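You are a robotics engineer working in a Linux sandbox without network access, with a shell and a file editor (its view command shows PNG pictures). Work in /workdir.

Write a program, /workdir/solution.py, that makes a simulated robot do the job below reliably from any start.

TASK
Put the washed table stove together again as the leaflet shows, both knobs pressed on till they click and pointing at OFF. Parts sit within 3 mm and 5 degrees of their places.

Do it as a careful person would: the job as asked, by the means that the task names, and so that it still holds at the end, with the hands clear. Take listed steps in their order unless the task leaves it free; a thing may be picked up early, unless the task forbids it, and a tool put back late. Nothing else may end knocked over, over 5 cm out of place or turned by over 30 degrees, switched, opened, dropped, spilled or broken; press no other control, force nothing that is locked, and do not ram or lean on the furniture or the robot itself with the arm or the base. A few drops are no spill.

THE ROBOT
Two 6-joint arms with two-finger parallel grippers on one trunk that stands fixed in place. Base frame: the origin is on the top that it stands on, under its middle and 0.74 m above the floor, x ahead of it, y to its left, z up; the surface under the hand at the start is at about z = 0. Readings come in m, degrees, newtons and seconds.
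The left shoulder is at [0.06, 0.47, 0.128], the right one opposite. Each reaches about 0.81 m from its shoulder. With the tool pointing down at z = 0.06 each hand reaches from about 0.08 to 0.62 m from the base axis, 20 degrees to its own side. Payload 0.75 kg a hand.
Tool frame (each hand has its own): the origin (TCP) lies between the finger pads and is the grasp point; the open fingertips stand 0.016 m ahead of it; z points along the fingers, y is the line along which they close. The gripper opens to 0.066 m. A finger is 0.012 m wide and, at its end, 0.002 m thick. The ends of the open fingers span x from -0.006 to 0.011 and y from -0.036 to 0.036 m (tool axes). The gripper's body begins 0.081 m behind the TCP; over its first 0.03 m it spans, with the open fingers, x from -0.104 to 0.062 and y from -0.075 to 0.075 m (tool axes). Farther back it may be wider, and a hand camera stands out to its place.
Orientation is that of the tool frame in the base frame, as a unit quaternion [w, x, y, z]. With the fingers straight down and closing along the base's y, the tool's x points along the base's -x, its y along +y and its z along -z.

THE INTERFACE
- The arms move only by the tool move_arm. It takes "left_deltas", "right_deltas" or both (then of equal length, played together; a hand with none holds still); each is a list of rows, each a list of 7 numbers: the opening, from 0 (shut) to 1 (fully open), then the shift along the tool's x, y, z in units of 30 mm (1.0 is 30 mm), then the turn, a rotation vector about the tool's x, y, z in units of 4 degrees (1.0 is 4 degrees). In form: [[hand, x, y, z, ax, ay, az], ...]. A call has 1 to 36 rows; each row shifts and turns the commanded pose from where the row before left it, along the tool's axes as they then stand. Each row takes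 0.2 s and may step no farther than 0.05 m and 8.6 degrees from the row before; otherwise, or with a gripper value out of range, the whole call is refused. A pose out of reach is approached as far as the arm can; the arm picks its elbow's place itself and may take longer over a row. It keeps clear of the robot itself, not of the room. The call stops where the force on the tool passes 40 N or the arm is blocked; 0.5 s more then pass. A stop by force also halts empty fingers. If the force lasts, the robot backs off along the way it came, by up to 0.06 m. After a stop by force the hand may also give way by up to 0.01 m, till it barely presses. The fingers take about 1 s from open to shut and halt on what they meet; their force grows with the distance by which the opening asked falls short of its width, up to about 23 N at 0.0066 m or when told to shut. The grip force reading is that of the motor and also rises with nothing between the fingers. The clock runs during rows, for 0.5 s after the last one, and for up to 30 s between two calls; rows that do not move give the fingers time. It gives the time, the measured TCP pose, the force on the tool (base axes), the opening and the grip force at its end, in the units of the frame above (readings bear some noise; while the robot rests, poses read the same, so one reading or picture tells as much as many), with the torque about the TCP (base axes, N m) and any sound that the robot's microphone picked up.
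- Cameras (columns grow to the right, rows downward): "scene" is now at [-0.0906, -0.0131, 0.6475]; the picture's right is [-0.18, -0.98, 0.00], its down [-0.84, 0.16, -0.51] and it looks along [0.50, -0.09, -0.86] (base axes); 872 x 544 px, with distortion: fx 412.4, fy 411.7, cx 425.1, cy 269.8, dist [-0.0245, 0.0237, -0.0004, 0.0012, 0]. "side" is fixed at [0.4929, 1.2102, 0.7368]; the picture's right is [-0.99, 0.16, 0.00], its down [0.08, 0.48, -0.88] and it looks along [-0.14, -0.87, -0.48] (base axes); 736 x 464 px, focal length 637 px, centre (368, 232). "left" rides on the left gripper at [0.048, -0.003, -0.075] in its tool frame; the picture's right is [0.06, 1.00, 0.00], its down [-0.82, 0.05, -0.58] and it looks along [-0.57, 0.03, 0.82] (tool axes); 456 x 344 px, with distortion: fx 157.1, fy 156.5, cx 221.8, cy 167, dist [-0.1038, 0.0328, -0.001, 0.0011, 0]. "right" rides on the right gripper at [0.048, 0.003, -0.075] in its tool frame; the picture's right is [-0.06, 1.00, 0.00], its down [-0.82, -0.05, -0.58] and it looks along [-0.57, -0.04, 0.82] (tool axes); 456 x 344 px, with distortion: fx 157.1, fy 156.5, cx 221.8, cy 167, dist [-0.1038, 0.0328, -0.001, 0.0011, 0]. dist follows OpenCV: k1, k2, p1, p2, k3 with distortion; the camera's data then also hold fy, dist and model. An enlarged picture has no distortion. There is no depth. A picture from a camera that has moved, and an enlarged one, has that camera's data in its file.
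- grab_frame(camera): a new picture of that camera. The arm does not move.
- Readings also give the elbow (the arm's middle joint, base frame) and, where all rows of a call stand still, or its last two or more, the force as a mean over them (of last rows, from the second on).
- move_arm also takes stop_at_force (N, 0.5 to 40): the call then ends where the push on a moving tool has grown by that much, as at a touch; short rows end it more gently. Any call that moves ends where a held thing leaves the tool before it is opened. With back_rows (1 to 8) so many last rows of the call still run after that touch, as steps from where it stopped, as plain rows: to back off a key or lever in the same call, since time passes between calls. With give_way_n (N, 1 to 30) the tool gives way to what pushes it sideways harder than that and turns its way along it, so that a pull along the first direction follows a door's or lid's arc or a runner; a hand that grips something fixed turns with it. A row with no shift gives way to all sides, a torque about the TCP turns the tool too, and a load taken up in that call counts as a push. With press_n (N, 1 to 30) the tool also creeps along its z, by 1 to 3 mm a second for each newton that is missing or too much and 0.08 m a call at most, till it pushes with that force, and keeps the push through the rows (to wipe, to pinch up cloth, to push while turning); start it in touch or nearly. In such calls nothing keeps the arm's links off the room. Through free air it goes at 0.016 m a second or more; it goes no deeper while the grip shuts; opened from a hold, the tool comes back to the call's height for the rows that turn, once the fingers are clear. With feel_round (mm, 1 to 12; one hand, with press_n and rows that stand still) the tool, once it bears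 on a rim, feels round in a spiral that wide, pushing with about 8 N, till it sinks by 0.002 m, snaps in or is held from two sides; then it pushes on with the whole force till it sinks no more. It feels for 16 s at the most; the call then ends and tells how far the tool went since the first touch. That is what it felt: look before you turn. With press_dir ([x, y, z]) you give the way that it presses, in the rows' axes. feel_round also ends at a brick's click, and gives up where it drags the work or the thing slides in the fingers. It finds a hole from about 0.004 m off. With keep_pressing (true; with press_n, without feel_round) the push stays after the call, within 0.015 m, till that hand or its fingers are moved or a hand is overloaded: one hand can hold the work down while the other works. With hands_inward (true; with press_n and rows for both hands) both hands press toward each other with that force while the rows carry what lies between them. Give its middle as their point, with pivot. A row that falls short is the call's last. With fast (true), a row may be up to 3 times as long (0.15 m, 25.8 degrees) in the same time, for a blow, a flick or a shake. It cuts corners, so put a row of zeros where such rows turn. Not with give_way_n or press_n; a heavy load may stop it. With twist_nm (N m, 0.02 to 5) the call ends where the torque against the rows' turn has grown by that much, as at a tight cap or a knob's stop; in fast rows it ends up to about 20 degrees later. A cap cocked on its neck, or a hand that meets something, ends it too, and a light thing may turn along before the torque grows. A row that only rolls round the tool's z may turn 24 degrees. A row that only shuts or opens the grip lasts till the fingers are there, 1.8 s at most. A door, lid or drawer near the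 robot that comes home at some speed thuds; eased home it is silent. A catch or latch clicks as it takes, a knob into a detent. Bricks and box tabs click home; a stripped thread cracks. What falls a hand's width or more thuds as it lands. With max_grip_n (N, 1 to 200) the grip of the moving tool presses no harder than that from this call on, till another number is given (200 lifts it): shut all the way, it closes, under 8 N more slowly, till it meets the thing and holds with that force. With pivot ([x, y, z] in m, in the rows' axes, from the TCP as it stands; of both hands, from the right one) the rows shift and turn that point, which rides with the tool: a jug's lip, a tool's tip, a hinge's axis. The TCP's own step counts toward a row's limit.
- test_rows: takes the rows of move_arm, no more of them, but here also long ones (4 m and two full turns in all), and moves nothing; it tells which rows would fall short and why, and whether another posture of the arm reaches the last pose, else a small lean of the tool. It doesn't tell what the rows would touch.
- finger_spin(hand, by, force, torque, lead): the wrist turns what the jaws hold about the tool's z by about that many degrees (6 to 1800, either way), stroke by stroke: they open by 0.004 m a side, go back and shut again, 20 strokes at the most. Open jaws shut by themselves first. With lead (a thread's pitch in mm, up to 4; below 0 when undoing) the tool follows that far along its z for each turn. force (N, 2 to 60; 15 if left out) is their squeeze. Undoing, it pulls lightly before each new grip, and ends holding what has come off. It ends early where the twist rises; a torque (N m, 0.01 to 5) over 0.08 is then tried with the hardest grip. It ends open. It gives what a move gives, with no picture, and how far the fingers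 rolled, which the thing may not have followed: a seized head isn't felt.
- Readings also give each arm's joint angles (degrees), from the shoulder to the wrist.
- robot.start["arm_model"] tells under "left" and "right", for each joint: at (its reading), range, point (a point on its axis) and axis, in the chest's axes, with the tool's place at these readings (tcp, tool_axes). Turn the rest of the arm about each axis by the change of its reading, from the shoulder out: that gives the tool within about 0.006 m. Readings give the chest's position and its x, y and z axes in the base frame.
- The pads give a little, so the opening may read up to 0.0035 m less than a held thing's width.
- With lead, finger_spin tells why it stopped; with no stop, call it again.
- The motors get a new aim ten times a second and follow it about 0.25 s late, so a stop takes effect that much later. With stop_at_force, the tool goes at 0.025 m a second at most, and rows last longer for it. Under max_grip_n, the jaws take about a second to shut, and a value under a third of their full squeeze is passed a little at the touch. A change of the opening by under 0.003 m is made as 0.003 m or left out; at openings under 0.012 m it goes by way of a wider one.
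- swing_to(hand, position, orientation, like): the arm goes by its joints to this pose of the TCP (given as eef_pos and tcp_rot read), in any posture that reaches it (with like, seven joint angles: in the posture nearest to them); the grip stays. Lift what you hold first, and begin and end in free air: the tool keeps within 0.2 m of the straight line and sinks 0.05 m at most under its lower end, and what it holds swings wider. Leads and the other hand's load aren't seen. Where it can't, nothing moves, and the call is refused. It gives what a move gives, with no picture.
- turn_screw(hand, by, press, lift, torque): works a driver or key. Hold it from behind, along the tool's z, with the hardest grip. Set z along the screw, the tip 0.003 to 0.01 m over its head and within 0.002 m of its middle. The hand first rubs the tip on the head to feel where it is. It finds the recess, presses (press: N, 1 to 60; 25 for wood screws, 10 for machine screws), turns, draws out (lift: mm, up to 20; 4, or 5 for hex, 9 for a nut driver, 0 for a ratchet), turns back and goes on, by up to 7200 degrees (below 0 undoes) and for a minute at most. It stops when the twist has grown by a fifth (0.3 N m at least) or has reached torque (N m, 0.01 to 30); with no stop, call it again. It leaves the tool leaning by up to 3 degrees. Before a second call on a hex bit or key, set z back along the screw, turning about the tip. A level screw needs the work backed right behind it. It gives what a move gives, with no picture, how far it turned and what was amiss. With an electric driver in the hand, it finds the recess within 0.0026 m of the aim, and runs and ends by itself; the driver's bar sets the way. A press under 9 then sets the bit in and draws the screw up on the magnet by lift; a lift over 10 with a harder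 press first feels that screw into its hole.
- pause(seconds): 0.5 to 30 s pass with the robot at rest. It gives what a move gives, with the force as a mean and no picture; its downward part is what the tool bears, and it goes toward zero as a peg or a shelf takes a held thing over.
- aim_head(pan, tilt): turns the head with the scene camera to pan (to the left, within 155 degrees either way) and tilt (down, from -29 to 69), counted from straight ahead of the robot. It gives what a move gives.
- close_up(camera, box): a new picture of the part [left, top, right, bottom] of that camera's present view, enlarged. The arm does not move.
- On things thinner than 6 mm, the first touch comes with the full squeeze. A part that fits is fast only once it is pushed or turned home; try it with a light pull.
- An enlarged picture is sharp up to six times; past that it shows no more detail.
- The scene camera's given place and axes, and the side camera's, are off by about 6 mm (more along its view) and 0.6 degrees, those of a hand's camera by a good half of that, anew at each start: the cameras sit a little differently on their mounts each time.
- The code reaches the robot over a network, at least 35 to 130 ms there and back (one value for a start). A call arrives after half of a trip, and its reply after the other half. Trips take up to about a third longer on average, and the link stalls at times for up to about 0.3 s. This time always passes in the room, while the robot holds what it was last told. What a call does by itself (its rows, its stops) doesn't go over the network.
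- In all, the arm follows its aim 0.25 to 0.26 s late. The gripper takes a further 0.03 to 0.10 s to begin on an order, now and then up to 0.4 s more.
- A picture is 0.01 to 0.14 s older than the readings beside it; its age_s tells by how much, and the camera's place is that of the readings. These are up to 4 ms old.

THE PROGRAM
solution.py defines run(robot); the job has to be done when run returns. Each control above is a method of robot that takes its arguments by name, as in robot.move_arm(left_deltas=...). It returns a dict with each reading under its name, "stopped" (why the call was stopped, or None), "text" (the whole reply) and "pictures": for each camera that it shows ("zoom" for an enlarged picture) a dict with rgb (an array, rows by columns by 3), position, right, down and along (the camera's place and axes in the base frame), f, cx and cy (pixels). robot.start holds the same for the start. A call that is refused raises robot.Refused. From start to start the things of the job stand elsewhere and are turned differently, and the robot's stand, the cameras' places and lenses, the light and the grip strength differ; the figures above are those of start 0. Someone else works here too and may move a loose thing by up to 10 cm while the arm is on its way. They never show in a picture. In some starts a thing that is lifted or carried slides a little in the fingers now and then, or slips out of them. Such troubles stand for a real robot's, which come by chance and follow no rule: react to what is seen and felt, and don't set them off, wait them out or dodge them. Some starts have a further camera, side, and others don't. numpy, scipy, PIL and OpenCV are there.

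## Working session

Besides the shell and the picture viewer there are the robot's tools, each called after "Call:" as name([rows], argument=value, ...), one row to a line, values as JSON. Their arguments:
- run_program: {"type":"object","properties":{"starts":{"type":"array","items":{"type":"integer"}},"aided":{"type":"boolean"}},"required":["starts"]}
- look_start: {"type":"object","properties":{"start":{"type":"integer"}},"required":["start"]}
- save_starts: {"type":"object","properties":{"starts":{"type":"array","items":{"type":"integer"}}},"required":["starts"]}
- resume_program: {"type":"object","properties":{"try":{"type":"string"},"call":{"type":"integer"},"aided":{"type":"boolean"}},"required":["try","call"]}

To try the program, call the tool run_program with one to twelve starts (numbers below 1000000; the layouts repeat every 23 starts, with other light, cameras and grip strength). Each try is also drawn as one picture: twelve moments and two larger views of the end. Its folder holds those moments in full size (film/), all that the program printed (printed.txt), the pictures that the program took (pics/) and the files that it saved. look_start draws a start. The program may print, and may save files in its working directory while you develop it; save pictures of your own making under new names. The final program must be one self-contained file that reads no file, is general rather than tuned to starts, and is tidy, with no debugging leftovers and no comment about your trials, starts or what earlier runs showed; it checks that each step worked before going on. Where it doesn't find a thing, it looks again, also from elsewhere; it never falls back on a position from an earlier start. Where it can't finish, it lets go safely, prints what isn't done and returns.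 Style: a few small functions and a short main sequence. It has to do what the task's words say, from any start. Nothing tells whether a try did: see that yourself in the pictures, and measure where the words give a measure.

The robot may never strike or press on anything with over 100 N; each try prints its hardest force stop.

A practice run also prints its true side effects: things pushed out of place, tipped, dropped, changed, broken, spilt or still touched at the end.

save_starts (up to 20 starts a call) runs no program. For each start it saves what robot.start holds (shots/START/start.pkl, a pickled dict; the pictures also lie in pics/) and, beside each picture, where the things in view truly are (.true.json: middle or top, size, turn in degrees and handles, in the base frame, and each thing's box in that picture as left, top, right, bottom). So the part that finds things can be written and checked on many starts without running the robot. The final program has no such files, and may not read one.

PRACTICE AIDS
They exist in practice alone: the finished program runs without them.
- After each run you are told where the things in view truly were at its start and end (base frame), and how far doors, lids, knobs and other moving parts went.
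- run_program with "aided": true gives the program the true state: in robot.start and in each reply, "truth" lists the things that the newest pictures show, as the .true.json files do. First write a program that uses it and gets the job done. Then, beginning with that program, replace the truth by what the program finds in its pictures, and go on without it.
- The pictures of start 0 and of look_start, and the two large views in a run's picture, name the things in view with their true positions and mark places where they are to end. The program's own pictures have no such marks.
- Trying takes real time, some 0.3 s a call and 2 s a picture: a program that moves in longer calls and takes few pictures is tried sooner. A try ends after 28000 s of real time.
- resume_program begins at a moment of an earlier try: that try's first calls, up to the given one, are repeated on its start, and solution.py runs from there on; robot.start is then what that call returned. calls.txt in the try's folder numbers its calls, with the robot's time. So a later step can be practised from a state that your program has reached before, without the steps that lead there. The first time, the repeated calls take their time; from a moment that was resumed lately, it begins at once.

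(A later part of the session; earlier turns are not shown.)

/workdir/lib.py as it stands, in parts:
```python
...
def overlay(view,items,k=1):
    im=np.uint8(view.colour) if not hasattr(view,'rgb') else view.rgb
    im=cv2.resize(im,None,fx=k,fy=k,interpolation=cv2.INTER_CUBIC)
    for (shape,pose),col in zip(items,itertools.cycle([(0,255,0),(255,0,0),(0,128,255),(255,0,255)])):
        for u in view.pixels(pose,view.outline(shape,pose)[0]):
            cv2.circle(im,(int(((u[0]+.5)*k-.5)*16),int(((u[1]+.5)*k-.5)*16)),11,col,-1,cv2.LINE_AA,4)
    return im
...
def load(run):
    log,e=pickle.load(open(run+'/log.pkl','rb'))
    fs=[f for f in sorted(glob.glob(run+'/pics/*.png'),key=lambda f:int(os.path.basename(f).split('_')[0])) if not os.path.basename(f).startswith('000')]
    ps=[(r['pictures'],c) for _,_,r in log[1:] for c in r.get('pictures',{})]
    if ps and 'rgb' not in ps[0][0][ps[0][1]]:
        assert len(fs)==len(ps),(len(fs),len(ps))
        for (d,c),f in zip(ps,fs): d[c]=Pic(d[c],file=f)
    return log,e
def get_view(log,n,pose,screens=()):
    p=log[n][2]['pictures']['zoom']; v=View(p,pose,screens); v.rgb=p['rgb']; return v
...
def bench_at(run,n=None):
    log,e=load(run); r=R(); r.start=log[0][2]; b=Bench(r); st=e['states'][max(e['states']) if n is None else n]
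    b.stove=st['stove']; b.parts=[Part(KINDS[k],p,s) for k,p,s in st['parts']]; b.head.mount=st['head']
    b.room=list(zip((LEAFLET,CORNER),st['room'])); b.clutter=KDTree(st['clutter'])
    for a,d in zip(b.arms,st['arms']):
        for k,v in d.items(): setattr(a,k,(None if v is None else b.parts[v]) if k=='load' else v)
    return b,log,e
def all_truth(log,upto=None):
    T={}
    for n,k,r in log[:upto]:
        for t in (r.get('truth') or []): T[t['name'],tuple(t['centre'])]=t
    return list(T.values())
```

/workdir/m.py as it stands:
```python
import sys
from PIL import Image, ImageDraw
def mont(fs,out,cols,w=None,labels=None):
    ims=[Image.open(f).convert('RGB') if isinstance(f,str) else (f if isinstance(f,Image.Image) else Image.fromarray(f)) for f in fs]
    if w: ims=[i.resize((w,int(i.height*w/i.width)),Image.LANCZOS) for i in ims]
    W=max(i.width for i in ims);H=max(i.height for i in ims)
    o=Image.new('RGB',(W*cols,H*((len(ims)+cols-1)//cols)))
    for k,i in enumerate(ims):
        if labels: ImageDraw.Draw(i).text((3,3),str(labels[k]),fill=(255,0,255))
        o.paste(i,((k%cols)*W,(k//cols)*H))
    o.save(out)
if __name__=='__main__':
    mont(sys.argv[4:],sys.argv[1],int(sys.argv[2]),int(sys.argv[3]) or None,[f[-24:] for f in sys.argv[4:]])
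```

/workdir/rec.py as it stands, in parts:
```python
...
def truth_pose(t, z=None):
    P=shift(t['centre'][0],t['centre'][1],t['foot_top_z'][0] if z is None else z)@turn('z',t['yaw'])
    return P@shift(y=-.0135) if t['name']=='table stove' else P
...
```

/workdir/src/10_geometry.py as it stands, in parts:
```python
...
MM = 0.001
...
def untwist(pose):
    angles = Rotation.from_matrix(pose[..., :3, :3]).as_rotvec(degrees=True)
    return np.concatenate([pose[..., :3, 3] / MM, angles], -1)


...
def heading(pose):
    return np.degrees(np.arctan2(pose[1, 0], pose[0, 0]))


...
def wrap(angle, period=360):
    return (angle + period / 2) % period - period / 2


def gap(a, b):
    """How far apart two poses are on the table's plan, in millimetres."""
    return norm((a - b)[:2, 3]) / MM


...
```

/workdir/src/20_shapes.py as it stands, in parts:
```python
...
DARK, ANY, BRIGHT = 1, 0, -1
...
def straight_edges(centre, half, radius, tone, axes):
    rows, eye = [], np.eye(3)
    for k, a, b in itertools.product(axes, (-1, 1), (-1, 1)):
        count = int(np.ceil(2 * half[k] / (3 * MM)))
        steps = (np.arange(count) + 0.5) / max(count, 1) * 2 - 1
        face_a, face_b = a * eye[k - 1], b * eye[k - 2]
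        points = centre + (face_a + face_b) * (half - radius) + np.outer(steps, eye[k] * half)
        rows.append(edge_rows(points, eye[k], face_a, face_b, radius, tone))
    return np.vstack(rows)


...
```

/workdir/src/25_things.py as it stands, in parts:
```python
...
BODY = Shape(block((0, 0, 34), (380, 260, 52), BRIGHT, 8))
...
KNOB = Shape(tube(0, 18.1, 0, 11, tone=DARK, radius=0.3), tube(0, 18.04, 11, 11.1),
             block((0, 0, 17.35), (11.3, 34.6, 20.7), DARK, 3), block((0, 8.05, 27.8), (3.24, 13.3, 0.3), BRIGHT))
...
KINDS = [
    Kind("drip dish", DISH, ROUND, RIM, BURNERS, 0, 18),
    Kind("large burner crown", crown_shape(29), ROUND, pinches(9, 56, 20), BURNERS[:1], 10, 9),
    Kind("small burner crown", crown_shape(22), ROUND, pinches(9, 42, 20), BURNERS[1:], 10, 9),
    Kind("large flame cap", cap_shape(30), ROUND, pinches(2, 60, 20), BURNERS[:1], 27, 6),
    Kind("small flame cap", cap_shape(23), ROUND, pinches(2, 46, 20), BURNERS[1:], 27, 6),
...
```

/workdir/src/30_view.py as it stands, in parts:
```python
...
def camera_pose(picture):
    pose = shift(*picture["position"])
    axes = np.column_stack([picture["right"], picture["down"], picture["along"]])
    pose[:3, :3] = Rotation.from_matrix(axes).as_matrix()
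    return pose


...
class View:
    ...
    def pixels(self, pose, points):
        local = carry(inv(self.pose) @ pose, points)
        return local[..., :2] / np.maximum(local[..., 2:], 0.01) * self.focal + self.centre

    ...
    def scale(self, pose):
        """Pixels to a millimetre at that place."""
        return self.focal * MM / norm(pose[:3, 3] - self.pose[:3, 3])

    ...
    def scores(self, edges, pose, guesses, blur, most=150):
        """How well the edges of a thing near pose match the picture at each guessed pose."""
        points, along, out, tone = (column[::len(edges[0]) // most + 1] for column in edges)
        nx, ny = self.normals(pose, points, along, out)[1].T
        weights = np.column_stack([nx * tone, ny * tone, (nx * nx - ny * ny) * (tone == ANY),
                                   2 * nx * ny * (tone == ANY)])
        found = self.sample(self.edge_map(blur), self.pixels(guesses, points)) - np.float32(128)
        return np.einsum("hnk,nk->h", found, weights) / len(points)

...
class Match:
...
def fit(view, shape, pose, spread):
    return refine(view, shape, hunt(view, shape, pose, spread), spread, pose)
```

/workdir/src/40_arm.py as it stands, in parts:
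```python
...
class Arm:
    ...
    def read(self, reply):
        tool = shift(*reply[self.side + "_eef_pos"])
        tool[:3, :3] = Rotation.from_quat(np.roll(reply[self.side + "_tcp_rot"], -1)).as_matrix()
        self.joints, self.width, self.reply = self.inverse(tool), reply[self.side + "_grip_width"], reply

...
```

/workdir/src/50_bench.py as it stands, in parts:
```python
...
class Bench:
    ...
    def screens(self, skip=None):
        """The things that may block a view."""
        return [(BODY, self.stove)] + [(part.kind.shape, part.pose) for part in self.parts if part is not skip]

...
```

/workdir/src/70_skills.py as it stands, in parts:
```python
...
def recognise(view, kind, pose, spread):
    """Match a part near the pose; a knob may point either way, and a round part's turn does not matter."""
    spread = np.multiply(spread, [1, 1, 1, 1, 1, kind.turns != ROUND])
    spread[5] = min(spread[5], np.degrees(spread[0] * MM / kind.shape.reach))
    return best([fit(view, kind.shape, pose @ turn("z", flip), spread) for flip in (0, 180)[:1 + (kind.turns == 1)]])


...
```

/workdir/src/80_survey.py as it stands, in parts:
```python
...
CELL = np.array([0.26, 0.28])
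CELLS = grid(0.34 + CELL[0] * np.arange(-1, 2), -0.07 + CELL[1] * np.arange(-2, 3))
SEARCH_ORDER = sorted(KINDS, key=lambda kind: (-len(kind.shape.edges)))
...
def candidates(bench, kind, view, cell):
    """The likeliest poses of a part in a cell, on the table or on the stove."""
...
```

Call:
run_program(starts=[23,24,25,26,27,28], aided=true)

```text
start 23: the program ran to its end; ended at 149 s after 112 calls; force stops 0; side effects: none; picture: runs/014_start23/film.png
truly, at the start (base frame, m): table stove middle [0.265, -0.057, 0.04], turned -178.0 degrees; drip dish middle [0.188, 0.198, 0.007], turned 62.0 degrees; large burner crown middle [0.132, 0.33, 0.011], turned 66.0 degrees; large flame cap middle [0.36, 0.394, 0.005], turned 48.0 degrees; pan stand middle [0.384, 0.191, 0.025], turned 179.0 degrees; knob bezel middle [0.61, 0.339, 0.004], turned 116.0 degrees; drip dish middle [0.163, -0.324, 0.007], turned 29.0 degrees; small burner crown middle [0.168, -0.562, 0.011], turned -59.0 degrees; small flame cap middle [0.557, -0.406, 0.005], turned 155.0 degrees; pan stand middle [0.405, -0.405, 0.025], turned -116.0 degrees; knob bezel middle [0.421, -0.555, 0.004], turned 28.0 degrees; stove knob middle [0.563, 0.209, 0.014], turned 26.0 degrees; stove knob middle [0.493, -0.623, 0.014], turned 168.0 degrees; thumb nut middle [0.299, 0.465, 0.009], turned -90.0 degrees; thumb nut middle [0.239, 0.465, 0.009], turned -90.0 degrees; lamp lens middle [0.469, 0.505, 0.038], turned -90.0 degrees
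truly, at the end (base frame, m): table stove middle [0.265, -0.057, 0.04], turned -178.0 degrees; drip dish middle [0.188, 0.198, 0.007], turned 62.0 degrees; large burner crown middle [0.132, 0.33, 0.011], turned 66.0 degrees; large flame cap middle [0.36, 0.394, 0.005], turned 48.0 degrees; pan stand middle [0.384, 0.191, 0.025], turned 179.0 degrees; knob bezel middle [0.61, 0.339, 0.004], turned 116.0 degrees; drip dish middle [0.163, -0.324, 0.007], turned 29.0 degrees; small burner crown middle [0.168, -0.562, 0.011], turned -59.0 degrees; small flame cap middle [0.557, -0.406, 0.005], turned 155.0 degrees; pan stand middle [0.405, -0.405, 0.025], turned -116.0 degrees; knob bezel middle [0.421, -0.555, 0.004], turned 28.0 degrees; stove knob middle [0.563, 0.209, 0.014], turned 26.0 degrees; stove knob middle [0.493, -0.623, 0.014], turned 168.0 degrees; thumb nut middle [0.299, 0.465, 0.009], turned -90.0 degrees; thumb nut middle [0.239, 0.465, 0.009], turned -90.0 degrees; lamp lens middle [0.469, 0.505, 0.038], turned -90.0 degrees

start 24: the program ran to its end; ended at 144 s after 112 calls; force stops 0; side effects: none; picture: runs/014_start24/film.png
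truly, at the start (base frame, m): table stove middle [0.358, 0.01, 0.04], turned -90.0 degrees; drip dish middle [0.247, 0.325, 0.007], turned -2.0 degrees; large burner crown middle [0.275, 0.473, 0.011], turned -52.0 degrees; large flame cap middle [0.579, 0.278, 0.005], turned 117.0 degrees; pan stand middle [0.434, 0.3, 0.025], turned -90.0 degrees; knob bezel middle [0.403, 0.419, 0.004], turned 49.0 degrees; drip dish middle [0.111, -0.214, 0.007], turned -21.0 degrees; small burner crown middle [0.558, -0.368, 0.011], turned 11.0 degrees; small flame cap middle [0.427, -0.465, 0.005], turned 18.0 degrees; pan stand middle [0.427, -0.272, 0.025], turned -87.0 degrees; knob bezel middle [0.279, -0.355, 0.004], turned 93.0 degrees; stove knob middle [0.685, 0.302, 0.014], turned -6.0 degrees; stove knob middle [0.624, -0.336, 0.014], turned 147.0 degrees; leaflet middle [0.621, -0.02, 0.133], turned -89.0 degrees
truly, at the end (base frame, m): table stove middle [0.358, 0.01, 0.04], turned -90.0 degrees; drip dish middle [0.247, 0.325, 0.007], turned -2.0 degrees; large burner crown middle [0.275, 0.473, 0.011], turned -52.0 degrees; large flame cap middle [0.579, 0.278, 0.005], turned 117.0 degrees; pan stand middle [0.434, 0.3, 0.025], turned -90.0 degrees; knob bezel middle [0.403, 0.419, 0.004], turned 49.0 degrees; drip dish middle [0.111, -0.214, 0.007], turned -21.0 degrees; small burner crown middle [0.558, -0.368, 0.011], turned 11.0 degrees; small flame cap middle [0.427, -0.465, 0.005], turned 18.0 degrees; pan stand middle [0.427, -0.272, 0.025], turned -87.0 degrees; knob bezel middle [0.279, -0.355, 0.004], turned 93.0 degrees; stove knob middle [0.685, 0.302, 0.014], turned -6.0 degrees; stove knob middle [0.624, -0.336, 0.014], turned 147.0 degrees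; thumb nut middle [0.299, 0.565, 0.009], turned -90.0 degrees; thumb nut middle [0.239, 0.565, 0.009], turned -90.0 degrees; lamp lens middle [0.469, 0.605, 0.038], turned -90.0 degrees

start 25: the program ran to its end; ended at 139 s after 108 calls; force stops 0; side effects: none; picture: runs/014_start25/film.png
truly, at the start (base frame, m): table stove middle [0.308, -0.048, 0.04], turned -91.0 degrees; drip dish middle [-0.005, 0.147, 0.007], turned -40.0 degrees; large burner crown middle [0.203, 0.411, 0.011], turned 138.0 degrees; large flame cap middle [0.396, 0.41, 0.005], turned -176.0 degrees; pan stand middle [0.381, 0.261, 0.025], turned -95.0 degrees; knob bezel middle [0.183, 0.266, 0.004], turned -114.0 degrees; drip dish middle [0.174, -0.328, 0.007], turned 94.0 degrees; small burner crown middle [0.482, -0.427, 0.011], turned -6.0 degrees; small flame cap middle [0.33, -0.527, 0.005], turned -68.0 degrees; pan stand middle [0.367, -0.335, 0.025], turned -176.0 degrees; knob bezel middle [0.548, -0.273, 0.004], turned 173.0 degrees; stove knob middle [0.534, 0.308, 0.014], turned 78.0 degrees; stove knob middle [0.552, -0.444, 0.014], turned -11.0 degrees; lamp lens middle [0.419, 0.555, 0.038], turned -90.0 degrees; thumb nut middle [0.249, 0.515, 0.009], turned -90.0 degrees; thumb nut middle [0.189, 0.515, 0.009], turned -90.0 degrees
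truly, at the end (base frame, m): table stove middle [0.308, -0.048, 0.04], turned -91.0 degrees; drip dish middle [-0.005, 0.147, 0.007], turned -40.0 degrees; large burner crown middle [0.203, 0.411, 0.011], turned 138.0 degrees; large flame cap middle [0.396, 0.41, 0.005], turned -176.0 degrees; pan stand middle [0.381, 0.261, 0.025], turned -95.0 degrees; knob bezel middle [0.183, 0.266, 0.004], turned -114.0 degrees; drip dish middle [0.174, -0.328, 0.007], turned 94.0 degrees; small burner crown middle [0.482, -0.427, 0.011], turned -6.0 degrees; small flame cap middle [0.33, -0.527, 0.005], turned -68.0 degrees; pan stand middle [0.367, -0.335, 0.025], turned -176.0 degrees; knob bezel middle [0.548, -0.273, 0.004], turned 173.0 degrees; stove knob middle [0.534, 0.308, 0.014], turned 78.0 degrees; stove knob middle [0.552, -0.444, 0.014], turned -11.0 degrees; lamp lens middle [0.419, 0.555, 0.038], turned -90.0 degrees; thumb nut middle [0.249, 0.515, 0.009], turned -90.0 degrees; thumb nut middle [0.189, 0.515, 0.009], turned -90.0 degrees

start 26: the program ran to its end; ended at 148 s after 108 calls; force stops 0; side effects: none; picture: runs/014_start26/film.png
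truly, at the start (base frame, m): table stove middle [0.315, 0.011, 0.04], turned -87.0 degrees; drip dish middle [0.249, 0.32, 0.007], turned -100.0 degrees; large burner crown middle [0.487, 0.516, 0.011], turned -110.0 degrees; large flame cap middle [0.201, 0.449, 0.005], turned -124.0 degrees; pan stand middle [0.441, 0.299, 0.025], turned -87.0 degrees; knob bezel middle [0.313, 0.444, 0.004], turned -68.0 degrees; drip dish middle [0.161, -0.284, 0.007], turned -163.0 degrees; small burner crown middle [0.291, -0.386, 0.011], turned 13.0 degrees; small flame cap middle [0.37, -0.515, 0.005], turned -23.0 degrees; pan stand middle [0.439, -0.296, 0.025], turned -74.0 degrees; knob bezel middle [0.273, -0.487, 0.004], turned -39.0 degrees; stove knob middle [0.59, 0.349, 0.014], turned 80.0 degrees; stove knob middle [0.462, -0.47, 0.014], turned -164.0 degrees; leaflet middle [0.657, 0.006, 0.133], turned -92.0 degrees
truly, at the end (base frame, m): table stove middle [0.315, 0.011, 0.04], turned -87.0 degrees; drip dish middle [0.249, 0.32, 0.007], turned -100.0 degrees; large burner crown middle [0.487, 0.516, 0.011], turned -110.0 degrees; large flame cap middle [0.201, 0.449, 0.005], turned -124.0 degrees; pan stand middle [0.441, 0.299, 0.025], turned -87.0 degrees; knob bezel middle [0.313, 0.444, 0.004], turned -68.0 degrees; drip dish middle [0.161, -0.284, 0.007], turned -163.0 degrees; small burner crown middle [0.291, -0.386, 0.011], turned 13.0 degrees; small flame cap middle [0.37, -0.515, 0.005], turned -23.0 degrees; pan stand middle [0.439, -0.296, 0.025], turned -74.0 degrees; knob bezel middle [0.273, -0.487, 0.004], turned -39.0 degrees; stove knob middle [0.59, 0.349, 0.014], turned 80.0 degrees; stove knob middle [0.462, -0.47, 0.014], turned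 -164.0 degrees; thumb nut middle [0.299, 0.565, 0.009], turned -90.0 degrees; thumb nut middle [0.239, 0.565, 0.009], turned -90.0 degrees; lamp lens middle [0.469, 0.605, 0.038], turned -90.0 degrees

start 27: the program ran to its end; ended at 144 s after 108 calls; force stops 0; side effects: none; picture: runs/014_start27/film.png
truly, at the start (base frame, m): table stove middle [0.313, -0.04, 0.04], turned -90.0 degrees; drip dish middle [0.085, 0.136, 0.007], turned 177.0 degrees; large burner crown middle [0.039, 0.314, 0.011], turned -85.0 degrees; large flame cap middle [0.22, 0.353, 0.005], turned 76.0 degrees; pan stand middle [0.389, 0.257, 0.025], turned 179.0 degrees; knob bezel middle [0.342, 0.441, 0.004], turned -115.0 degrees; drip dish middle [0.07, -0.28, 0.007], turned -59.0 degrees; small burner crown middle [0.271, -0.464, 0.011], turned -24.0 degrees; small flame cap middle [0.563, -0.364, 0.005], turned 106.0 degrees; pan stand middle [0.312, -0.319, 0.025], turned -90.0 degrees; knob bezel middle [0.422, -0.534, 0.004], turned 112.0 degrees; stove knob middle [0.528, 0.314, 0.014], turned -114.0 degrees; stove knob middle [0.464, -0.34, 0.014], turned 63.0 degrees; leaflet middle [0.574, -0.057, 0.133], turned -91.0 degrees
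truly, at the end (base frame, m): table stove middle [0.313, -0.04, 0.04], turned -90.0 degrees; drip dish middle [0.085, 0.136, 0.007], turned 177.0 degrees; large burner crown middle [0.039, 0.314, 0.011], turned -85.0 degrees; large flame cap middle [0.22, 0.353, 0.005], turned 76.0 degrees; pan stand middle [0.389, 0.257, 0.025], turned 179.0 degrees; knob bezel middle [0.342, 0.441, 0.004], turned -115.0 degrees; drip dish middle [0.07, -0.28, 0.007], turned -59.0 degrees; small burner crown middle [0.271, -0.464, 0.011], turned -24.0 degrees; small flame cap middle [0.563, -0.364, 0.005], turned 106.0 degrees; pan stand middle [0.312, -0.319, 0.025], turned -90.0 degrees; knob bezel middle [0.422, -0.534, 0.004], turned 112.0 degrees; stove knob middle [0.528, 0.314, 0.014], turned -114.0 degrees; stove knob middle [0.464, -0.34, 0.014], turned 63.0 degrees; lamp lens middle [0.419, 0.555, 0.038], turned -90.0 degrees; thumb nut middle [0.249, 0.515, 0.009], turned -90.0 degrees; thumb nut middle [0.189, 0.515, 0.009], turned -90.0 degrees

start 28: the program ran to its end; ended at 139 s after 110 calls; force stops 0; side effects: none; picture: runs/014_start28/film.png
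truly, at the start (base frame, m): table stove middle [0.277, -0.058, 0.04], turned -175.0 degrees; drip dish middle [0.168, 0.199, 0.007], turned 161.0 degrees; large burner crown middle [0.452, 0.153, 0.011], turned -81.0 degrees; large flame cap middle [0.324, 0.361, 0.005], turned -83.0 degrees; pan stand middle [0.597, 0.258, 0.025], turned -5.0 degrees; knob bezel middle [0.418, 0.335, 0.004], turned 70.0 degrees; drip dish middle [0.452, -0.569, 0.007], turned 89.0 degrees; small burner crown middle [0.193, -0.425, 0.011], turned 164.0 degrees; small flame cap middle [0.498, -0.289, 0.005], turned -154.0 degrees; pan stand middle [0.333, -0.338, 0.025], turned -71.0 degrees; knob bezel middle [0.681, -0.512, 0.004], turned -96.0 degrees; stove knob middle [0.333, 0.272, 0.014], turned -171.0 degrees; stove knob middle [0.491, -0.417, 0.014], turned 177.0 degrees; lamp lens middle [0.469, 0.505, 0.038], turned -90.0 degrees; thumb nut middle [0.299, 0.465, 0.009], turned -90.0 degrees; thumb nut middle [0.239, 0.465, 0.009], turned -90.0 degrees
truly, at the end (base frame, m): table stove middle [0.277, -0.058, 0.04], turned -175.0 degrees; drip dish middle [0.168, 0.199, 0.007], turned 161.0 degrees; large burner crown middle [0.452, 0.153, 0.011], turned -81.0 degrees; large flame cap middle [0.324, 0.361, 0.005], turned -83.0 degrees; pan stand middle [0.597, 0.258, 0.025], turned -5.0 degrees; knob bezel middle [0.418, 0.335, 0.004], turned 70.0 degrees; drip dish middle [0.452, -0.569, 0.007], turned 89.0 degrees; small burner crown middle [0.193, -0.425, 0.011], turned 164.0 degrees; small flame cap middle [0.498, -0.289, 0.005], turned -154.0 degrees; pan stand middle [0.333, -0.338, 0.025], turned -71.0 degrees; knob bezel middle [0.681, -0.512, 0.004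], turned -96.0 degrees; stove knob middle [0.333, 0.272, 0.014], turned -171.0 degrees; stove knob middle [0.491, -0.417, 0.014], turned 177.0 degrees; thumb nut middle [0.299, 0.465, 0.009], turned -90.0 degrees; thumb nut middle [0.239, 0.465, 0.009], turned -90.0 degrees; lamp lens middle [0.469, 0.505, 0.038], turned -90.0 degrees
```

```bash
cd /workdir; cat /tmp/top.txt | cut -c1-100 | head -14; tail -3 /tmp/top.txt; grep -v '^$' runs/014_start23/printed.txt | cut -c1-170; grep -h "SURVEY\|MISSED\|END\|Error" runs/014_*/printed.txt
```

```text
top - 10:02:29 up  2:25,  0 users,  load average: 1.05, 0.38, 0.39
Tasks: 104 total, 1 running, 103 sleep, 0 d-sleep, 0 stopped, 0 zombie
%Cpu(s):  0.0 us,  2.3 sy,  0.0 ni, 95.3 id,  0.0 wa,  0.0 hi,  0.0 si,  2.3 st 
MiB Mem :   3984.7 total,   2929.1 free,    890.0 used,    388.1 buff/cache     
MiB Swap:      0.0 total,      0.0 free,      0.0 used.   3094.7 avail Mem 

  PID USER      PR  NI    VIRT    RES    SHR S  %CPU  %MEM     TIME+ COMMAND
    1 root      10 -10   74020  20396  10072 S   0.0   0.5   0:28.65 process_a+
    2 root      20   0       0      0      0 S   0.0   0.0   0:00.00 kthreadd
    3 root      20   0       0      0      0 S   0.0   0.0   0:00.00 pool_work+
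    4 root       0 -20       0      0      0 I   0.0   0.0   0:00.00 kworker/R+
    5 root       0 -20       0      0      0 I   0.0   0.0   0:00.00 kworker/R+
    6 root       0 -20       0      0      0 I   0.0   0.0   0:00.00 kworker/R+
    7 root       0 -20       0      0      0 I   0.0   0.0   0:00.00 kworker/R+
               total        used        free      shared  buff/cache   available
Mem:            3984         889        2929          13         388        3094
Swap:              0           0           0
[10]   fit stove 0.03 22 [ 6.6 -3.8  3.0  0.1  0.1 -1.1] at [262 -46   3] 
[10]   fit stove 0.89 728 [ 0.8 -5.2  0.8 -0.3 -0.7  0.0] at [255 -37   1] 
[12]   fit stove 0.89 733 [ 0.9  1.6  0.3  0.1 -0.1  0.0] at [254 -39   1] 
[14]   fit stove 0.89 726 [-2.7 -3.1  2.1 -0.2  0.2 -0.0] at [257 -34   3] 
[16]   fit stove 0.89 725 [-0.1  6.6  0.3  0.5 -0.2 -0.0] at [255 -44   1] 
[18]   fit stove 0.88 664 [ 1.4 -3.4  0.4 -0.1  0.1  0.1] at [253 -34   1] 
[20]   fit stove 0.88 623 [ 2.7  7.8  0.1  0.5 -0.2  0.1] at [252 -45   1] 
[20] [-0.5  0.7  6.6  0.8  0.3  0.1]
[22]   fit stove 0.03 24 [ 1.8  1.2  0.7  0.0  0.0  1.4] at [268 -46   1] 
[22]   fit stove 0.89 730 [ 0.2 -5.2 -0.2 -0.1 -0.0  0.0] at [266 -42   0] 
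[54]   fit pan stand 0.80 552 [-0.5 -0.3 -0.8 -0.0 -0.1  0.0] at [ 406 -404   -1] err [ 1.1  0.8 -1.3] tilt 0.1/0 yaw -0.1
[56]   fit pan stand 0.79 548 [ 0.0 -0.2 -0.4  0.1  0.0  0.0] at [ 385  192    0] err [ 0.8  1.1 -0.9] tilt 0.1/0 yaw 0.4
[58]   fit pan stand 0.23 160 [-0.6 -0.3 -0.7  0.2  0.1  0.4] at [ 368 -386   -1] err [-36.4  19.3  -1.2] tilt 0.2/0 yaw -0.2
[60]   fit pan stand 0.26 177 [-0.4 -0.5 -0.5 -0.1 -0.2 -0.1] at [ 442 -422    0] err [ 37.2 -16.9  -1.0] tilt 0.2/0 yaw -0.0
[62]   fit drip dish 0.75 284 [-0.5 -0.1 -0.5  0.1 -0.0  0.0] at [ 164 -324    0] err [ 0.8  0.4 -0.5] tilt 0.1/0
[64]   fit drip dish 0.74 283 [ 0.2 -0.6 -0.7  0.1  0.1  0.0] at [188 198  -1] err [ 0.3  0.4 -0.7] tilt 0.1/0
[66]   fit drip dish 0.37 136 [ 1.1  5.3  0.4  0.1 -0.1  0.0] at [ 306  613    0] err [ 117.9  415.3    0.4] tilt 0.1/0
[68]   fit drip dish 0.21 98 [-0.9  7.7  1.4  0.1  0.0 -0.0] at [ 5  4  1] err [-182.6 -193.7    1.4] tilt 0.1/0
[70]   fit stove knob 0.88 108 [-0.2  0.2 -0.2  0.0  0.0  0.8] at [ 494 -622    0] err [ 0.7  1.5 -0.2] tilt 0.0/0 yaw 0.2
[70]   fit stove knob 0.78 97 [ 0.4 -0.3 -0.4 -0.1 -0.0  0.3] at [ 494 -622    0] err [ 0.8  1.3 -0.4] tilt 0.1/0 yaw 179.6
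[72]   fit stove knob 0.50 60 [-0.1 -0.1 -0.2 -0.0 -0.1 -1.4] at [ 553  207    0] err [-10.0  -2.1  -0.2] tilt 0.1/0 yaw -22.8
[72]   fit stove knob 0.48 57 [-0.0  0.1 -0.4 -0.0  0.0 -3.2] at [ 553  207    0] err [-9.9 -2.1 -0.4] tilt 0.0/0 yaw 155.4
[74]   fit stove knob 0.43 52 [ 0.6  0.3 -0.0  0.1 -0.0  6.8] at [ 575  213    0] err [11.6  4.1 -0.0] tilt 0.1/0 yaw 149.6
[74]   fit stove knob 0.45 54 [-0.6 -0.3 -0.0 -0.1  0.0  0.9] at [ 575  213    0] err [11.6  4.1 -0.0] tilt 0.1/0 yaw -36.3
[76]   fit stove knob 0.28 29 [ 0.2 -0.1  0.0  0.1 -0.0 -1.6] at [ 445  139    0] err [-118.0  -70.4    0.0] tilt 0.1/0 yaw -26.4
[76]   fit stove knob 0.28 29 [-0.1  0.4  0.1 -0.1  0.0 -2.1] at [ 445  138    0] err [-118.1  -70.6    0.1] tilt 0.1/0 yaw 153.1
[78]   fit large burner crown 0.60 101 [ 0.0 -0.6  0.2 -0.0  0.1 -0.0] at [ 132  330    0] err [-0.4 -0.4  0.2] tilt 0.1/0
[80]   fit large burner crown 0.36 60 [-9.4  4.3 -0.3  0.0 -0.1 -0.0] at [ 298  602    0] err [165.9 271.7  -0.3] tilt 0.1/0
[82]   fit large burner crown 0.32 53 [-0.4 -0.9  0.8  0.3 -0.2 -0.0] at [ 353  389    1] err [ 220.9   59.1    0.8] tilt 0.4/0
[84]   fit small burner crown 0.76 106 [-0.3  0.2 -0.1 -0.1 -0.1 -0.0] at [ 168 -560    0] err [ 0.5  1.8 -0.1] tilt 0.1/0
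[86]   fit small burner crown 0.28 39 [-0.8 -0.5  0.3 -0.0  0.1 -0.0] at [169 -89  60] err [   0.7  473.5   60.3] tilt 0.1/0
[88]   fit small burner crown 0.32 44 [-0.9  0.6  0.1  0.0 -0.0 -0.0] at [ 303  607    0] err [  134.5  1168.7     0.1] tilt 0.0/0
[90]   fit large flame cap 0.98 59 [-0.3 -0.4  0.4  0.2 -0.2  0.0] at [ 360  395    0] err [-0.1  0.7  0.4] tilt 0.3/0
[92]   fit large flame cap 0.28 17 [-0.7 -1.9 -0.1  0.0  0.1 -0.0] at [ 611 -223    0] err [ 251.1 -617.1   -0.1] tilt 0.1/0
[94]   fit large flame cap 0.22 13 [-0.6 -3.3  0.2  0.0 -0.0 -0.0] at [ 422 -558    0] err [  61.8 -951.8    0.2] tilt 0.0/0
[96]   fit knob bezel 0.86 100 [-0.1 -0.3 -0.4  0.3  0.2 -0.0] at [ 422 -554    0] err [ 1.4  1.1  0.1] tilt 0.3/0
[98]   fit knob bezel 0.84 97 [ 0.2 -0.1 -0.3 -0.1  0.2  0.0] at [ 610  340    0] err [ 0.4  1.1  0.2] tilt 0.3/0
[100]   fit knob bezel 0.47 54 [-0.5  0.0  0.1 -0.1 -0.2 -0.0] at [ 556 -404    0] err [ 135.3  151.2    0.6] tilt 0.2/0
[102]   fit knob bezel 0.36 41 [ 2.4 -2.0  0.0  0.1  0.1  0.0] at [ 609 -251    0] err [ 187.9  303.6    0.5] tilt 0.1/0
[104]   fit small flame cap 1.00 51 [-0.4  0.1  0.3 -0.1 -0.2 -0.0] at [ 557 -404    0] err [-0.0  2.0  0.3] tilt 0.2/0
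[106]   fit small flame cap 0.61 31 [-0.5 -0.1  0.0 -0.0 -0.0 -0.0] at [363 -83  60] err [-194.0  323.1   60.0] tilt 0.0/0
[108]   fit small flame cap 0.47 24 [ 0.6 -1.5  0.4  0.0 -0.0 -0.0] at [174 -89  60] err [-383.3  317.5   60.4] tilt 0.0/0
[110] SURVEY missing ['stove knob'] corner [ 780.0 -695.0] cpu 49
[110] MISSED {'name': 'stove knob', 'centre': [0.563, 0.209, 0.014], 'size': [0.036, 0.035, 0.028], 'yaw': 26.0, 'tilt': 0, 'foot_top_z': [0.0, 0.028]}
[112] END real 272 cpu 53
[110] SURVEY missing ['stove knob'] corner [ 780.0 -695.0] cpu 49
[110] MISSED {'name': 'stove knob', 'centre': [0.563, 0.209, 0.014], 'size': [0.036, 0.035, 0.028], 'yaw': 26.0, 'tilt': 0, 'foot_top_z': [0.0, 0.028]}
[112] END real 272 cpu 53
[110] SURVEY missing ['stove knob'] corner [ 775.0 -595.0] cpu 48
[110] MISSED {'name': 'stove knob', 'centre': [0.624, -0.336, 0.014], 'size': [0.036, 0.035, 0.028], 'yaw': 147.0, 'tilt': 0, 'foot_top_z': [0.0, 0.028]}
[112] END real 252 cpu 52
[106] SURVEY missing [] corner [ 835.0 -645.0] cpu 47
[106] MISSED {'name': 'stove knob', 'centre': [0.552, -0.444, 0.014], 'size': [0.036, 0.035, 0.028], 'yaw': -11.0, 'tilt': 0, 'foot_top_z': [0.0, 0.028]}
[108] END real 252 cpu 51
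[106] SURVEY missing [] corner [ 780.0 -595.0] cpu 46
[106] MISSED {'name': 'stove knob', 'centre': [0.462, -0.47, 0.014], 'size': [0.036, 0.035, 0.028], 'yaw': -164.0, 'tilt': 0, 'foot_top_z': [0.0, 0.028]}
[108] END real 268 cpu 50
[108] SURVEY missing [] corner [ 730.0 -645.0] cpu 48
[108] END real 256 cpu 52
[108] SURVEY missing ['stove knob'] corner [ 780.0 -835.0] cpu 48
[108] MISSED {'name': 'stove knob', 'centre': [0.491, -0.417, 0.014], 'size': [0.036, 0.035, 0.028], 'yaw': 177.0, 'tilt': 0, 'foot_top_z': [0.0, 0.028]}
[110] END real 269 cpu 52
```

```bash
cd /workdir; for s in 24 25 26 28; do grep "stove knob" runs/014_start$s/printed.txt | cut -c1-150; echo; done; python3 - <<'E'
exec(open('lib.py').read())
ims=[]
for s in (23,24,25,26,28):
    b,log,e=bench_at(f'runs/014_start{s}'); n=len(log)-1; T=all_truth(log)
    v=get_view(log,n,camera_pose(log[n][2]['pictures']['zoom'])@b.head.mount)
    t=min([t for t in T if t['name']=='stove knob'],key=lambda t:norm(v.pixels(truth_pose(t,0),np.zeros((1,3)))-v.size/2))
    m=recognise(v,KINDS[-1],truth_pose(t,0),(3,3,1,.3,.3,8)); print(s,m.share)
    ims.append(overlay(v,[(KNOB,m.pose)])[120:420,286:586])
    for k in range(24,54,2):
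        c=get_view(log,k,camera_pose(log[k][2]['pictures']['zoom'])@b.head.mount)
        if np.all(abs(CELLS[(k-24)//2]-t['centre'][:2])<CELL/2):
            u=c.pixels(truth_pose(t,0),np.array([[0,0,.014]]))[0].astype(int); ims.append(cv2.resize(c.rgb[u[1]-40:u[1]+40,u[0]-40:u[0]+40],(300,300),interpolation=cv2.INTER_CUBIC)); print(c.scale(truth_pose(t,0)))
mont(ims,'v/a.png',4,300)
E
```

```text
[70]   fit stove knob 0.80 98 [ 2.0  0.9 -0.5 -0.0  0.1 -6.6] at [683 302  -1] err [-1.5  0.2 -0.5] tilt 0.1/0 yaw -179.8
[70]   fit stove knob 0.92 113 [-2.0 -1.0 -0.4  0.0 -0.1 -7.3] at [ 683  302    0] err [-1.6  0.2 -0.4] tilt 0.1/0 yaw -0.5
[72]   fit stove knob 0.48 58 [ 0.0  0.0 -0.3  0.0  0.0  1.5] at [ 612 -330    0] err [-12.3   5.7  -0.3] tilt 0.0/0 yaw 26.8
[72]   fit stove knob 0.48 58 [-0.0  0.0 -0.4  0.0 -0.1 -9.5] at [ 612 -330    0] err [-12.3   5.7  -0.4] tilt 0.1/0 yaw -164.2
[74]   fit stove knob 0.31 37 [ 0.3 -0.1 -0.2  0.0 -0.0 -1.3] at [ 563 -372    0] err [-61.3 -35.8  -0.2] tilt 0.1/0 yaw 31.9
[74]   fit stove knob 0.29 35 [ 4.9  3.6  0.3  0.0  0.0 -0.8] at [ 568 -368    0] err [-56.1 -32.3   0.3] tilt 0.0/0 yaw -147.6
[76]   fit stove knob 0.33 45 [-0.1  0.3  0.1  0.0  0.0 -2.2] at [ 594 -140    0] err [-30.5 196.5   0.1] tilt 0.0/0 yaw -105.9
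[76]   fit stove knob 0.31 42 [-0.3  0.2  0.1  0.0 -0.1 -1.1] at [ 594 -140    0] err [-29.9 196.4   0.1] tilt 0.1/0 yaw 75.3
[110] SURVEY missing ['stove knob'] corner [ 775.0 -595.0] cpu 48
[110] MISSED {'name': 'stove knob', 'centre': [0.624, -0.336, 0.014], 'size': [0.036, 0.035, 0.028], 'yaw': 147.0, 'tilt': 0, 'foot_top_z': [0.0, 0.02

[66]   fit stove knob 0.61 74 [-0.0 -0.2 -0.3  0.0 -0.1  1.0] at [ 534  307    0] err [-0.2 -1.0 -0.3] tilt 0.1/0 yaw -57.5
[66]   fit stove knob 0.62 77 [-0.0  0.1 -0.3  0.0  0.1  0.0] at [ 534  307    0] err [-0.2 -0.9 -0.3] tilt 0.1/0 yaw 121.5
[68]   fit stove knob 0.57 68 [ 0.1  0.1 -0.2  0.0  0.0  1.4] at [ 542 -438    0] err [-9.8  6.2 -0.2] tilt 0.0/0 yaw -179.9
[68]   fit stove knob 0.59 71 [-0.1 -0.1 -0.1 -0.0 -0.1  1.4] at [ 542 -438    0] err [-9.8  6.2 -0.1] tilt 0.1/0 yaw 0.2
[70]   fit stove knob 0.21 22 [-0.3 -0.4  0.0  0.0  0.0  3.1] at [ 424 -277    0] err [-127.5  166.8    0.0] tilt 0.0/0 yaw -165.3
[70]   fit stove knob 0.25 26 [ 0.4  0.2  0.0 -0.1 -0.0  3.3] at [ 425 -277    0] err [-127.4  166.6    0.0] tilt 0.1/0 yaw 14.9
[72]   fit stove knob 0.29 28 [ 0.4  0.0 -0.0  0.0 -0.0 -1.9] at [ 437  202    0] err [ -97.4 -105.6   -0.0] tilt 0.0/0 yaw -83.2
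[72]   fit stove knob 0.28 29 [-0.4  0.6  0.0 -0.1  0.0 -2.5] at [ 437  202    0] err [ -97.5 -106.2    0.0] tilt 0.1/0 yaw 96.3
[106] MISSED {'name': 'stove knob', 'centre': [0.552, -0.444, 0.014], 'size': [0.036, 0.035, 0.028], 'yaw': -11.0, 'tilt': 0, 'foot_top_z': [0.0, 0.02

[66]   fit stove knob 0.90 123 [-0.0 -0.2 -0.3  0.0 -0.0  0.7] at [ 589  348    0] err [-0.8 -0.5 -0.3] tilt 0.0/0 yaw -0.4
[66]   fit stove knob 0.84 114 [ 0.1  0.1 -0.3  0.0  0.1  1.5] at [ 589  348    0] err [-0.9 -0.6 -0.3] tilt 0.1/0 yaw -179.6
[68]   fit stove knob 0.50 59 [-0.1 -0.3 -0.2 -0.0 -0.0 -3.1] at [ 452 -463    0] err [-9.8  6.8 -0.2] tilt 0.0/0 yaw 144.9
[68]   fit stove knob 0.50 61 [ 0.1  0.2 -0.2  0.0  0.0 -4.2] at [ 452 -463    0] err [-9.8  6.8 -0.2] tilt 0.0/0 yaw -36.2
[70]   fit stove knob 0.40 52 [ 0.1 -1.1  0.2 -0.0  0.0 -1.8] at [ 281 -380    0] err [-180.6   89.9    0.2] tilt 0.0/0 yaw 109.3
[70]   fit stove knob 0.35 45 [-0.1  1.0 -0.0  0.0 -0.0 -1.2] at [ 282 -380    0] err [-180.5   90.0   -0.0] tilt 0.0/0 yaw -70.0
[72]   fit stove knob 0.40 48 [ 6.9 -3.7 -0.8  0.1  0.0 -3.8] at [ 615 -156   -1] err [152.6 313.7  -0.8] tilt 0.1/0 yaw -2.8
[72]   fit stove knob 0.36 44 [-6.5  3.4 -0.8 -0.0 -0.0 -1.8] at [ 615 -156   -1] err [153.0 313.6  -0.8] tilt 0.0/0 yaw 179.2
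[106] MISSED {'name': 'stove knob', 'centre': [0.462, -0.47, 0.014], 'size': [0.036, 0.035, 0.028], 'yaw': -164.0, 'tilt': 0, 'foot_top_z': [0.0, 0.02

[68]   fit stove knob 0.44 61 [-0.2 -0.1 -0.2  0.1  0.1  4.7] at [ 326  270    0] err [-6.7 -2.5 -0.2] tilt 0.1/0 yaw 171.6
[68]   fit stove knob 0.90 120 [-6.1 -3.8  0.2 -0.0 -0.1 12.2] at [ 333  273    0] err [-0.2  0.9  0.2] tilt 0.1/0 yaw -0.9
[70]   fit stove knob 0.49 60 [-0.0 -0.3 -0.2 -0.0 -0.1  2.3] at [ 482 -410    0] err [-8.7  7.1 -0.2] tilt 0.1/0 yaw 145.9
[70]   fit stove knob 0.45 54 [-0.1  0.3 -0.3  0.0  0.0 -5.1] at [ 482 -410    0] err [-8.6  7.1 -0.3] tilt 0.0/0 yaw -41.5
[72]   fit stove knob 0.23 29 [-0.6 -0.2 -0.2  0.0  0.0  5.2] at [ 295  469    0] err [-37.7 197.4  -0.2] tilt 0.0/0 yaw -161.3
[72]   fit stove knob 0.22 28 [ 0.3  0.4 -0.0 -0.0  0.0  0.9] at [ 296  469    0] err [-37.3 197.4  -0.0] tilt 0.0/0 yaw 14.4
[74]   fit stove knob 0.36 48 [ 0.4  0.4 -0.0 -0.0 -0.0  3.0] at [ 528  631    0] err [195.3 358.9  -0.0] tilt 0.0/0 yaw -21.9
[74]   fit stove knob 0.36 47 [-0.1 -0.5 -0.2 -0.0 -0.0  8.6] at [ 529  631    0] err [195.5 358.7  -0.2] tilt 0.0/0 yaw 163.7
[108] SURVEY missing ['stove knob'] corner [ 780.0 -835.0] cpu 48
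[108] MISSED {'name': 'stove knob', 'centre': [0.491, -0.417, 0.014], 'size': [0.036, 0.035, 0.028], 'yaw': 177.0, 'tilt': 0, 'foot_top_z': [0.0, 0.02

23 0.9159663865546218
1.2900258521689174
24 0.8925619834710744
1.179238363388812
25 0.8925619834710744
1.1832610486476332
26 0.9044117647058824
0.8528000814567669
28 0.8861788617886179
1.233134402134627
```

View /workdir/v/a.png

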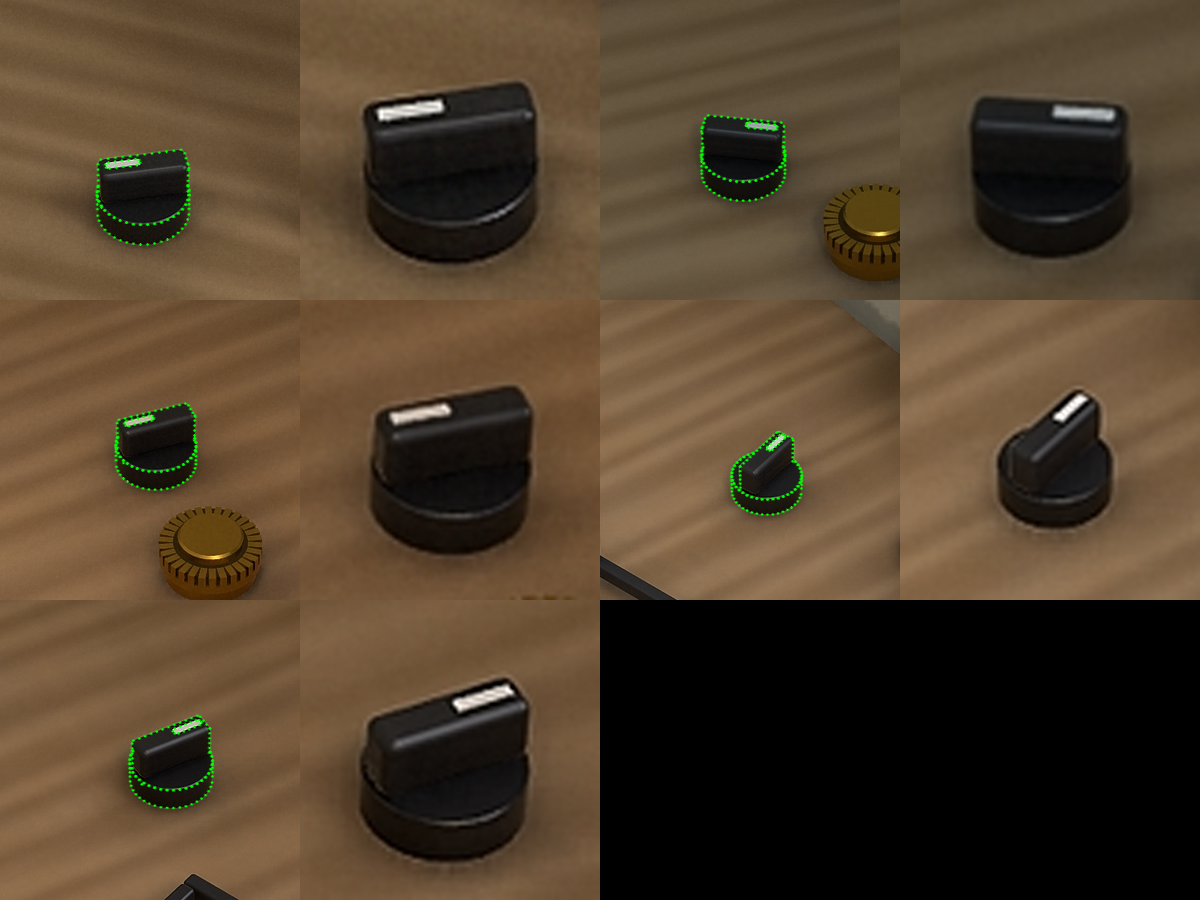

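```bash
cd /workdir; python3 - <<'E'
s=open('src/20_shapes.py').read()
s=s.replace("count = int(np.ceil(2 * half[k] / (3 * MM)))","count = int(np.ceil(2 * half[k] / min(3 * MM, half.max() / 5)))")
open('src/20_shapes.py','w').write(s)
s=open('src/30_view.py').read()
s=s.replace('''        weights = np.column_stack([nx * tone, ny * tone, (nx * nx - ny * ny) * (tone == ANY),
                                   2 * nx * ny * (tone == ANY)])''','''        plain = PLAIN[0] * (tone == ANY)
        weights = np.column_stack([nx * tone, ny * tone, (nx * nx - ny * ny) * plain, 2 * nx * ny * plain])''')
open('src/30_view.py','w').write(s+'PLAIN=[1]\n')
E
cat > a28.py <<'E'
exec(open('lib.py').read())
kind=KINDS[-1]
for s in (23,24,25,26,27,28):
    b,log,e=bench_at(f'runs/014_start{s}'); T=all_truth(log); b.parts=[p for p in b.parts if p.kind in SEARCH_ORDER[:2]]
    for t in T:
      if t['name']=='stove knob':
        k=norm(CELLS-t['centre'][:2],axis=1).argmin(); n=24+2*k
        v=get_view(log,n,camera_pose(log[n][2]['pictures']['zoom'])@b.head.mount,b.screens()); out=[]
        for PLAIN[0] in (1,.5,.25,0):
            m=min(candidates(b,kind,v,CELLS[k]) or [Match(np.eye(4),0,0)],key=lambda m:gap(m.pose,truth_pose(t,0)))
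            out.append(f"{m.share:.2f} {gap(m.pose,truth_pose(t,0)):4.0f} {wrap(heading(m.pose)-t['yaw']):5.0f} |")
        print(s,*out)
E
python3 a28.py
```

```text
23 0.63   10   -24 | 0.95    1    -2 | 0.95    1    -2 | 0.95    1    -2 |
23 0.89    2     0 | 0.90    2     0 | 0.89    2     0 | 0.90    2     0 |
24 0.87    2    -1 | 0.87    2    -1 | 0.87    2    -1 | 0.87    2    -1 |
24 0.61   14  -179 | 0.92    2     1 | 0.92    2     1 | 0.92    2     1 |
25 0.65    1   172 | 0.59    1   -77 | 0.88    1    -1 | 0.88    1    -1 |
25 0.60    6  -179 | 0.92    0    -1 | 0.92    0    -1 | 0.92    0    -1 |
26 0.50   13   -74 | 0.88    1    -1 | 0.88    1    -1 | 0.88    1    -1 |
26 0.65   12   128 | 0.63   12   129 | 0.88    1    -1 | 0.88    1    -1 |
27 0.64   10   163 | 0.62   10   163 | 0.63   10   163 | 0.90    1    -0 |
27 0.86    0    -1 | 0.86    0    -1 | 0.86    0    -1 | 0.86    0    -1 |
28 0.70    7   168 | 0.71    7   171 | 0.92    1     0 | 0.92    1     0 |
28 0.62   11   151 | 0.60   11   152 | 0.61   11   154 | 0.94    2     0 |
```

```bash
cd /workdir; python3 - <<'E'
s=open('src/30_view.py').read()
s=s.replace('PLAIN=[1]\n','').replace("plain = PLAIN[0] * (tone == ANY)","plain = (tone == ANY) & (np.mean(tone == ANY) > 0.45)")
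open('src/30_view.py','w').write(s)
E
cat > a29.py <<'E'
exec(open('lib.py').read())
ims=[]
for run in sys.argv[1:]:
    b,log,e=bench_at(run,min(load(run)[1]['states'])); n=min(e['states']); T=all_truth(log,n+1)
    v=get_view(log,n,camera_pose(log[n][2]['pictures']['zoom'])@b.head.mount)
    im=overlay(v,b.room+[(BODY,b.stove)])
    for u in v.pixels(np.eye(4),np.pad(b.clutter.data,((0,0),(0,1)))): cv2.circle(im,(int(u[0]),int(u[1])),1,(0,255,255),-1)
    ims.append(im); N={t['name']:t for t in T}
    v=get_view(log,12,camera_pose(log[12][2]['pictures']['zoom'])@b.head.mount); m=fit(v,BODY,b.stove,(4,4,1,.1,.1,.1))
    print(run,'stove',untwist(inv(truth_pose(N['table stove'],0))@b.stove),'body',untwist(inv(b.stove)@m.pose),'leaflet',untwist(inv(truth_pose(N['leaflet'],0))@b.room[0][1]) if 'leaflet' in N else '',N.get('leaflet',{}).get('size'),'corner',(b.room[1][1][:2,3]-N['lamp lens']['centre'][:2])*1000)
mont(ims,'v/a.png',2,872)
E
python3 a29.py runs/014_start2[3-8]
```

```text
runs/014_start23 stove [-0.7 -1.0  0.0  0.0  0.0  0.0] body [-0.3  4.9 -0.6 -0.1 -0.0 -0.0] leaflet  None corner [  311.0 -1200.0]
runs/014_start24 stove [-0.6 -1.1  0.0  0.0  0.0  0.1] body [ 0.0  5.1 -0.7 -0.1  0.0 -0.0] leaflet [ 3.1  0.4  0.0  0.0  0.0 -1.0] [0.42, 0.193, 0.265] corner [  306.0 -1200.0]
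runs/014_start25 stove [-0.2 -0.4  0.0  0.0  0.0  0.0] body [ 0.2  5.2 -0.8 -0.0  0.0 -0.0] leaflet  None corner [  416.0 -1200.0]
runs/014_start26 stove [ 0.2 -1.1  0.0  0.0  0.0  0.2] body [ 0.1  5.4 -0.9 -0.0 -0.0  0.0] leaflet [ -3.5 -42.5  -0.0  -0.0  -0.0  -1.5] [0.42, 0.193, 0.265] corner [  311.0 -1200.0]
runs/014_start27 stove [ 0.4 -0.1  0.0  0.0  0.0 -0.3] body [ 0.2  5.0 -0.7 -0.1  0.0  0.0] leaflet [-3.3 -0.0  0.0  0.0 -0.0  0.6] [0.42, 0.193, 0.265] corner [  311.0 -1200.0]
runs/014_start28 stove [-0.1 -1.7  0.0  0.0  0.0 -0.4] body [-0.3  5.0 -0.5 -0.0 -0.1 -0.0] leaflet  None corner [  311.0 -1340.0]
```

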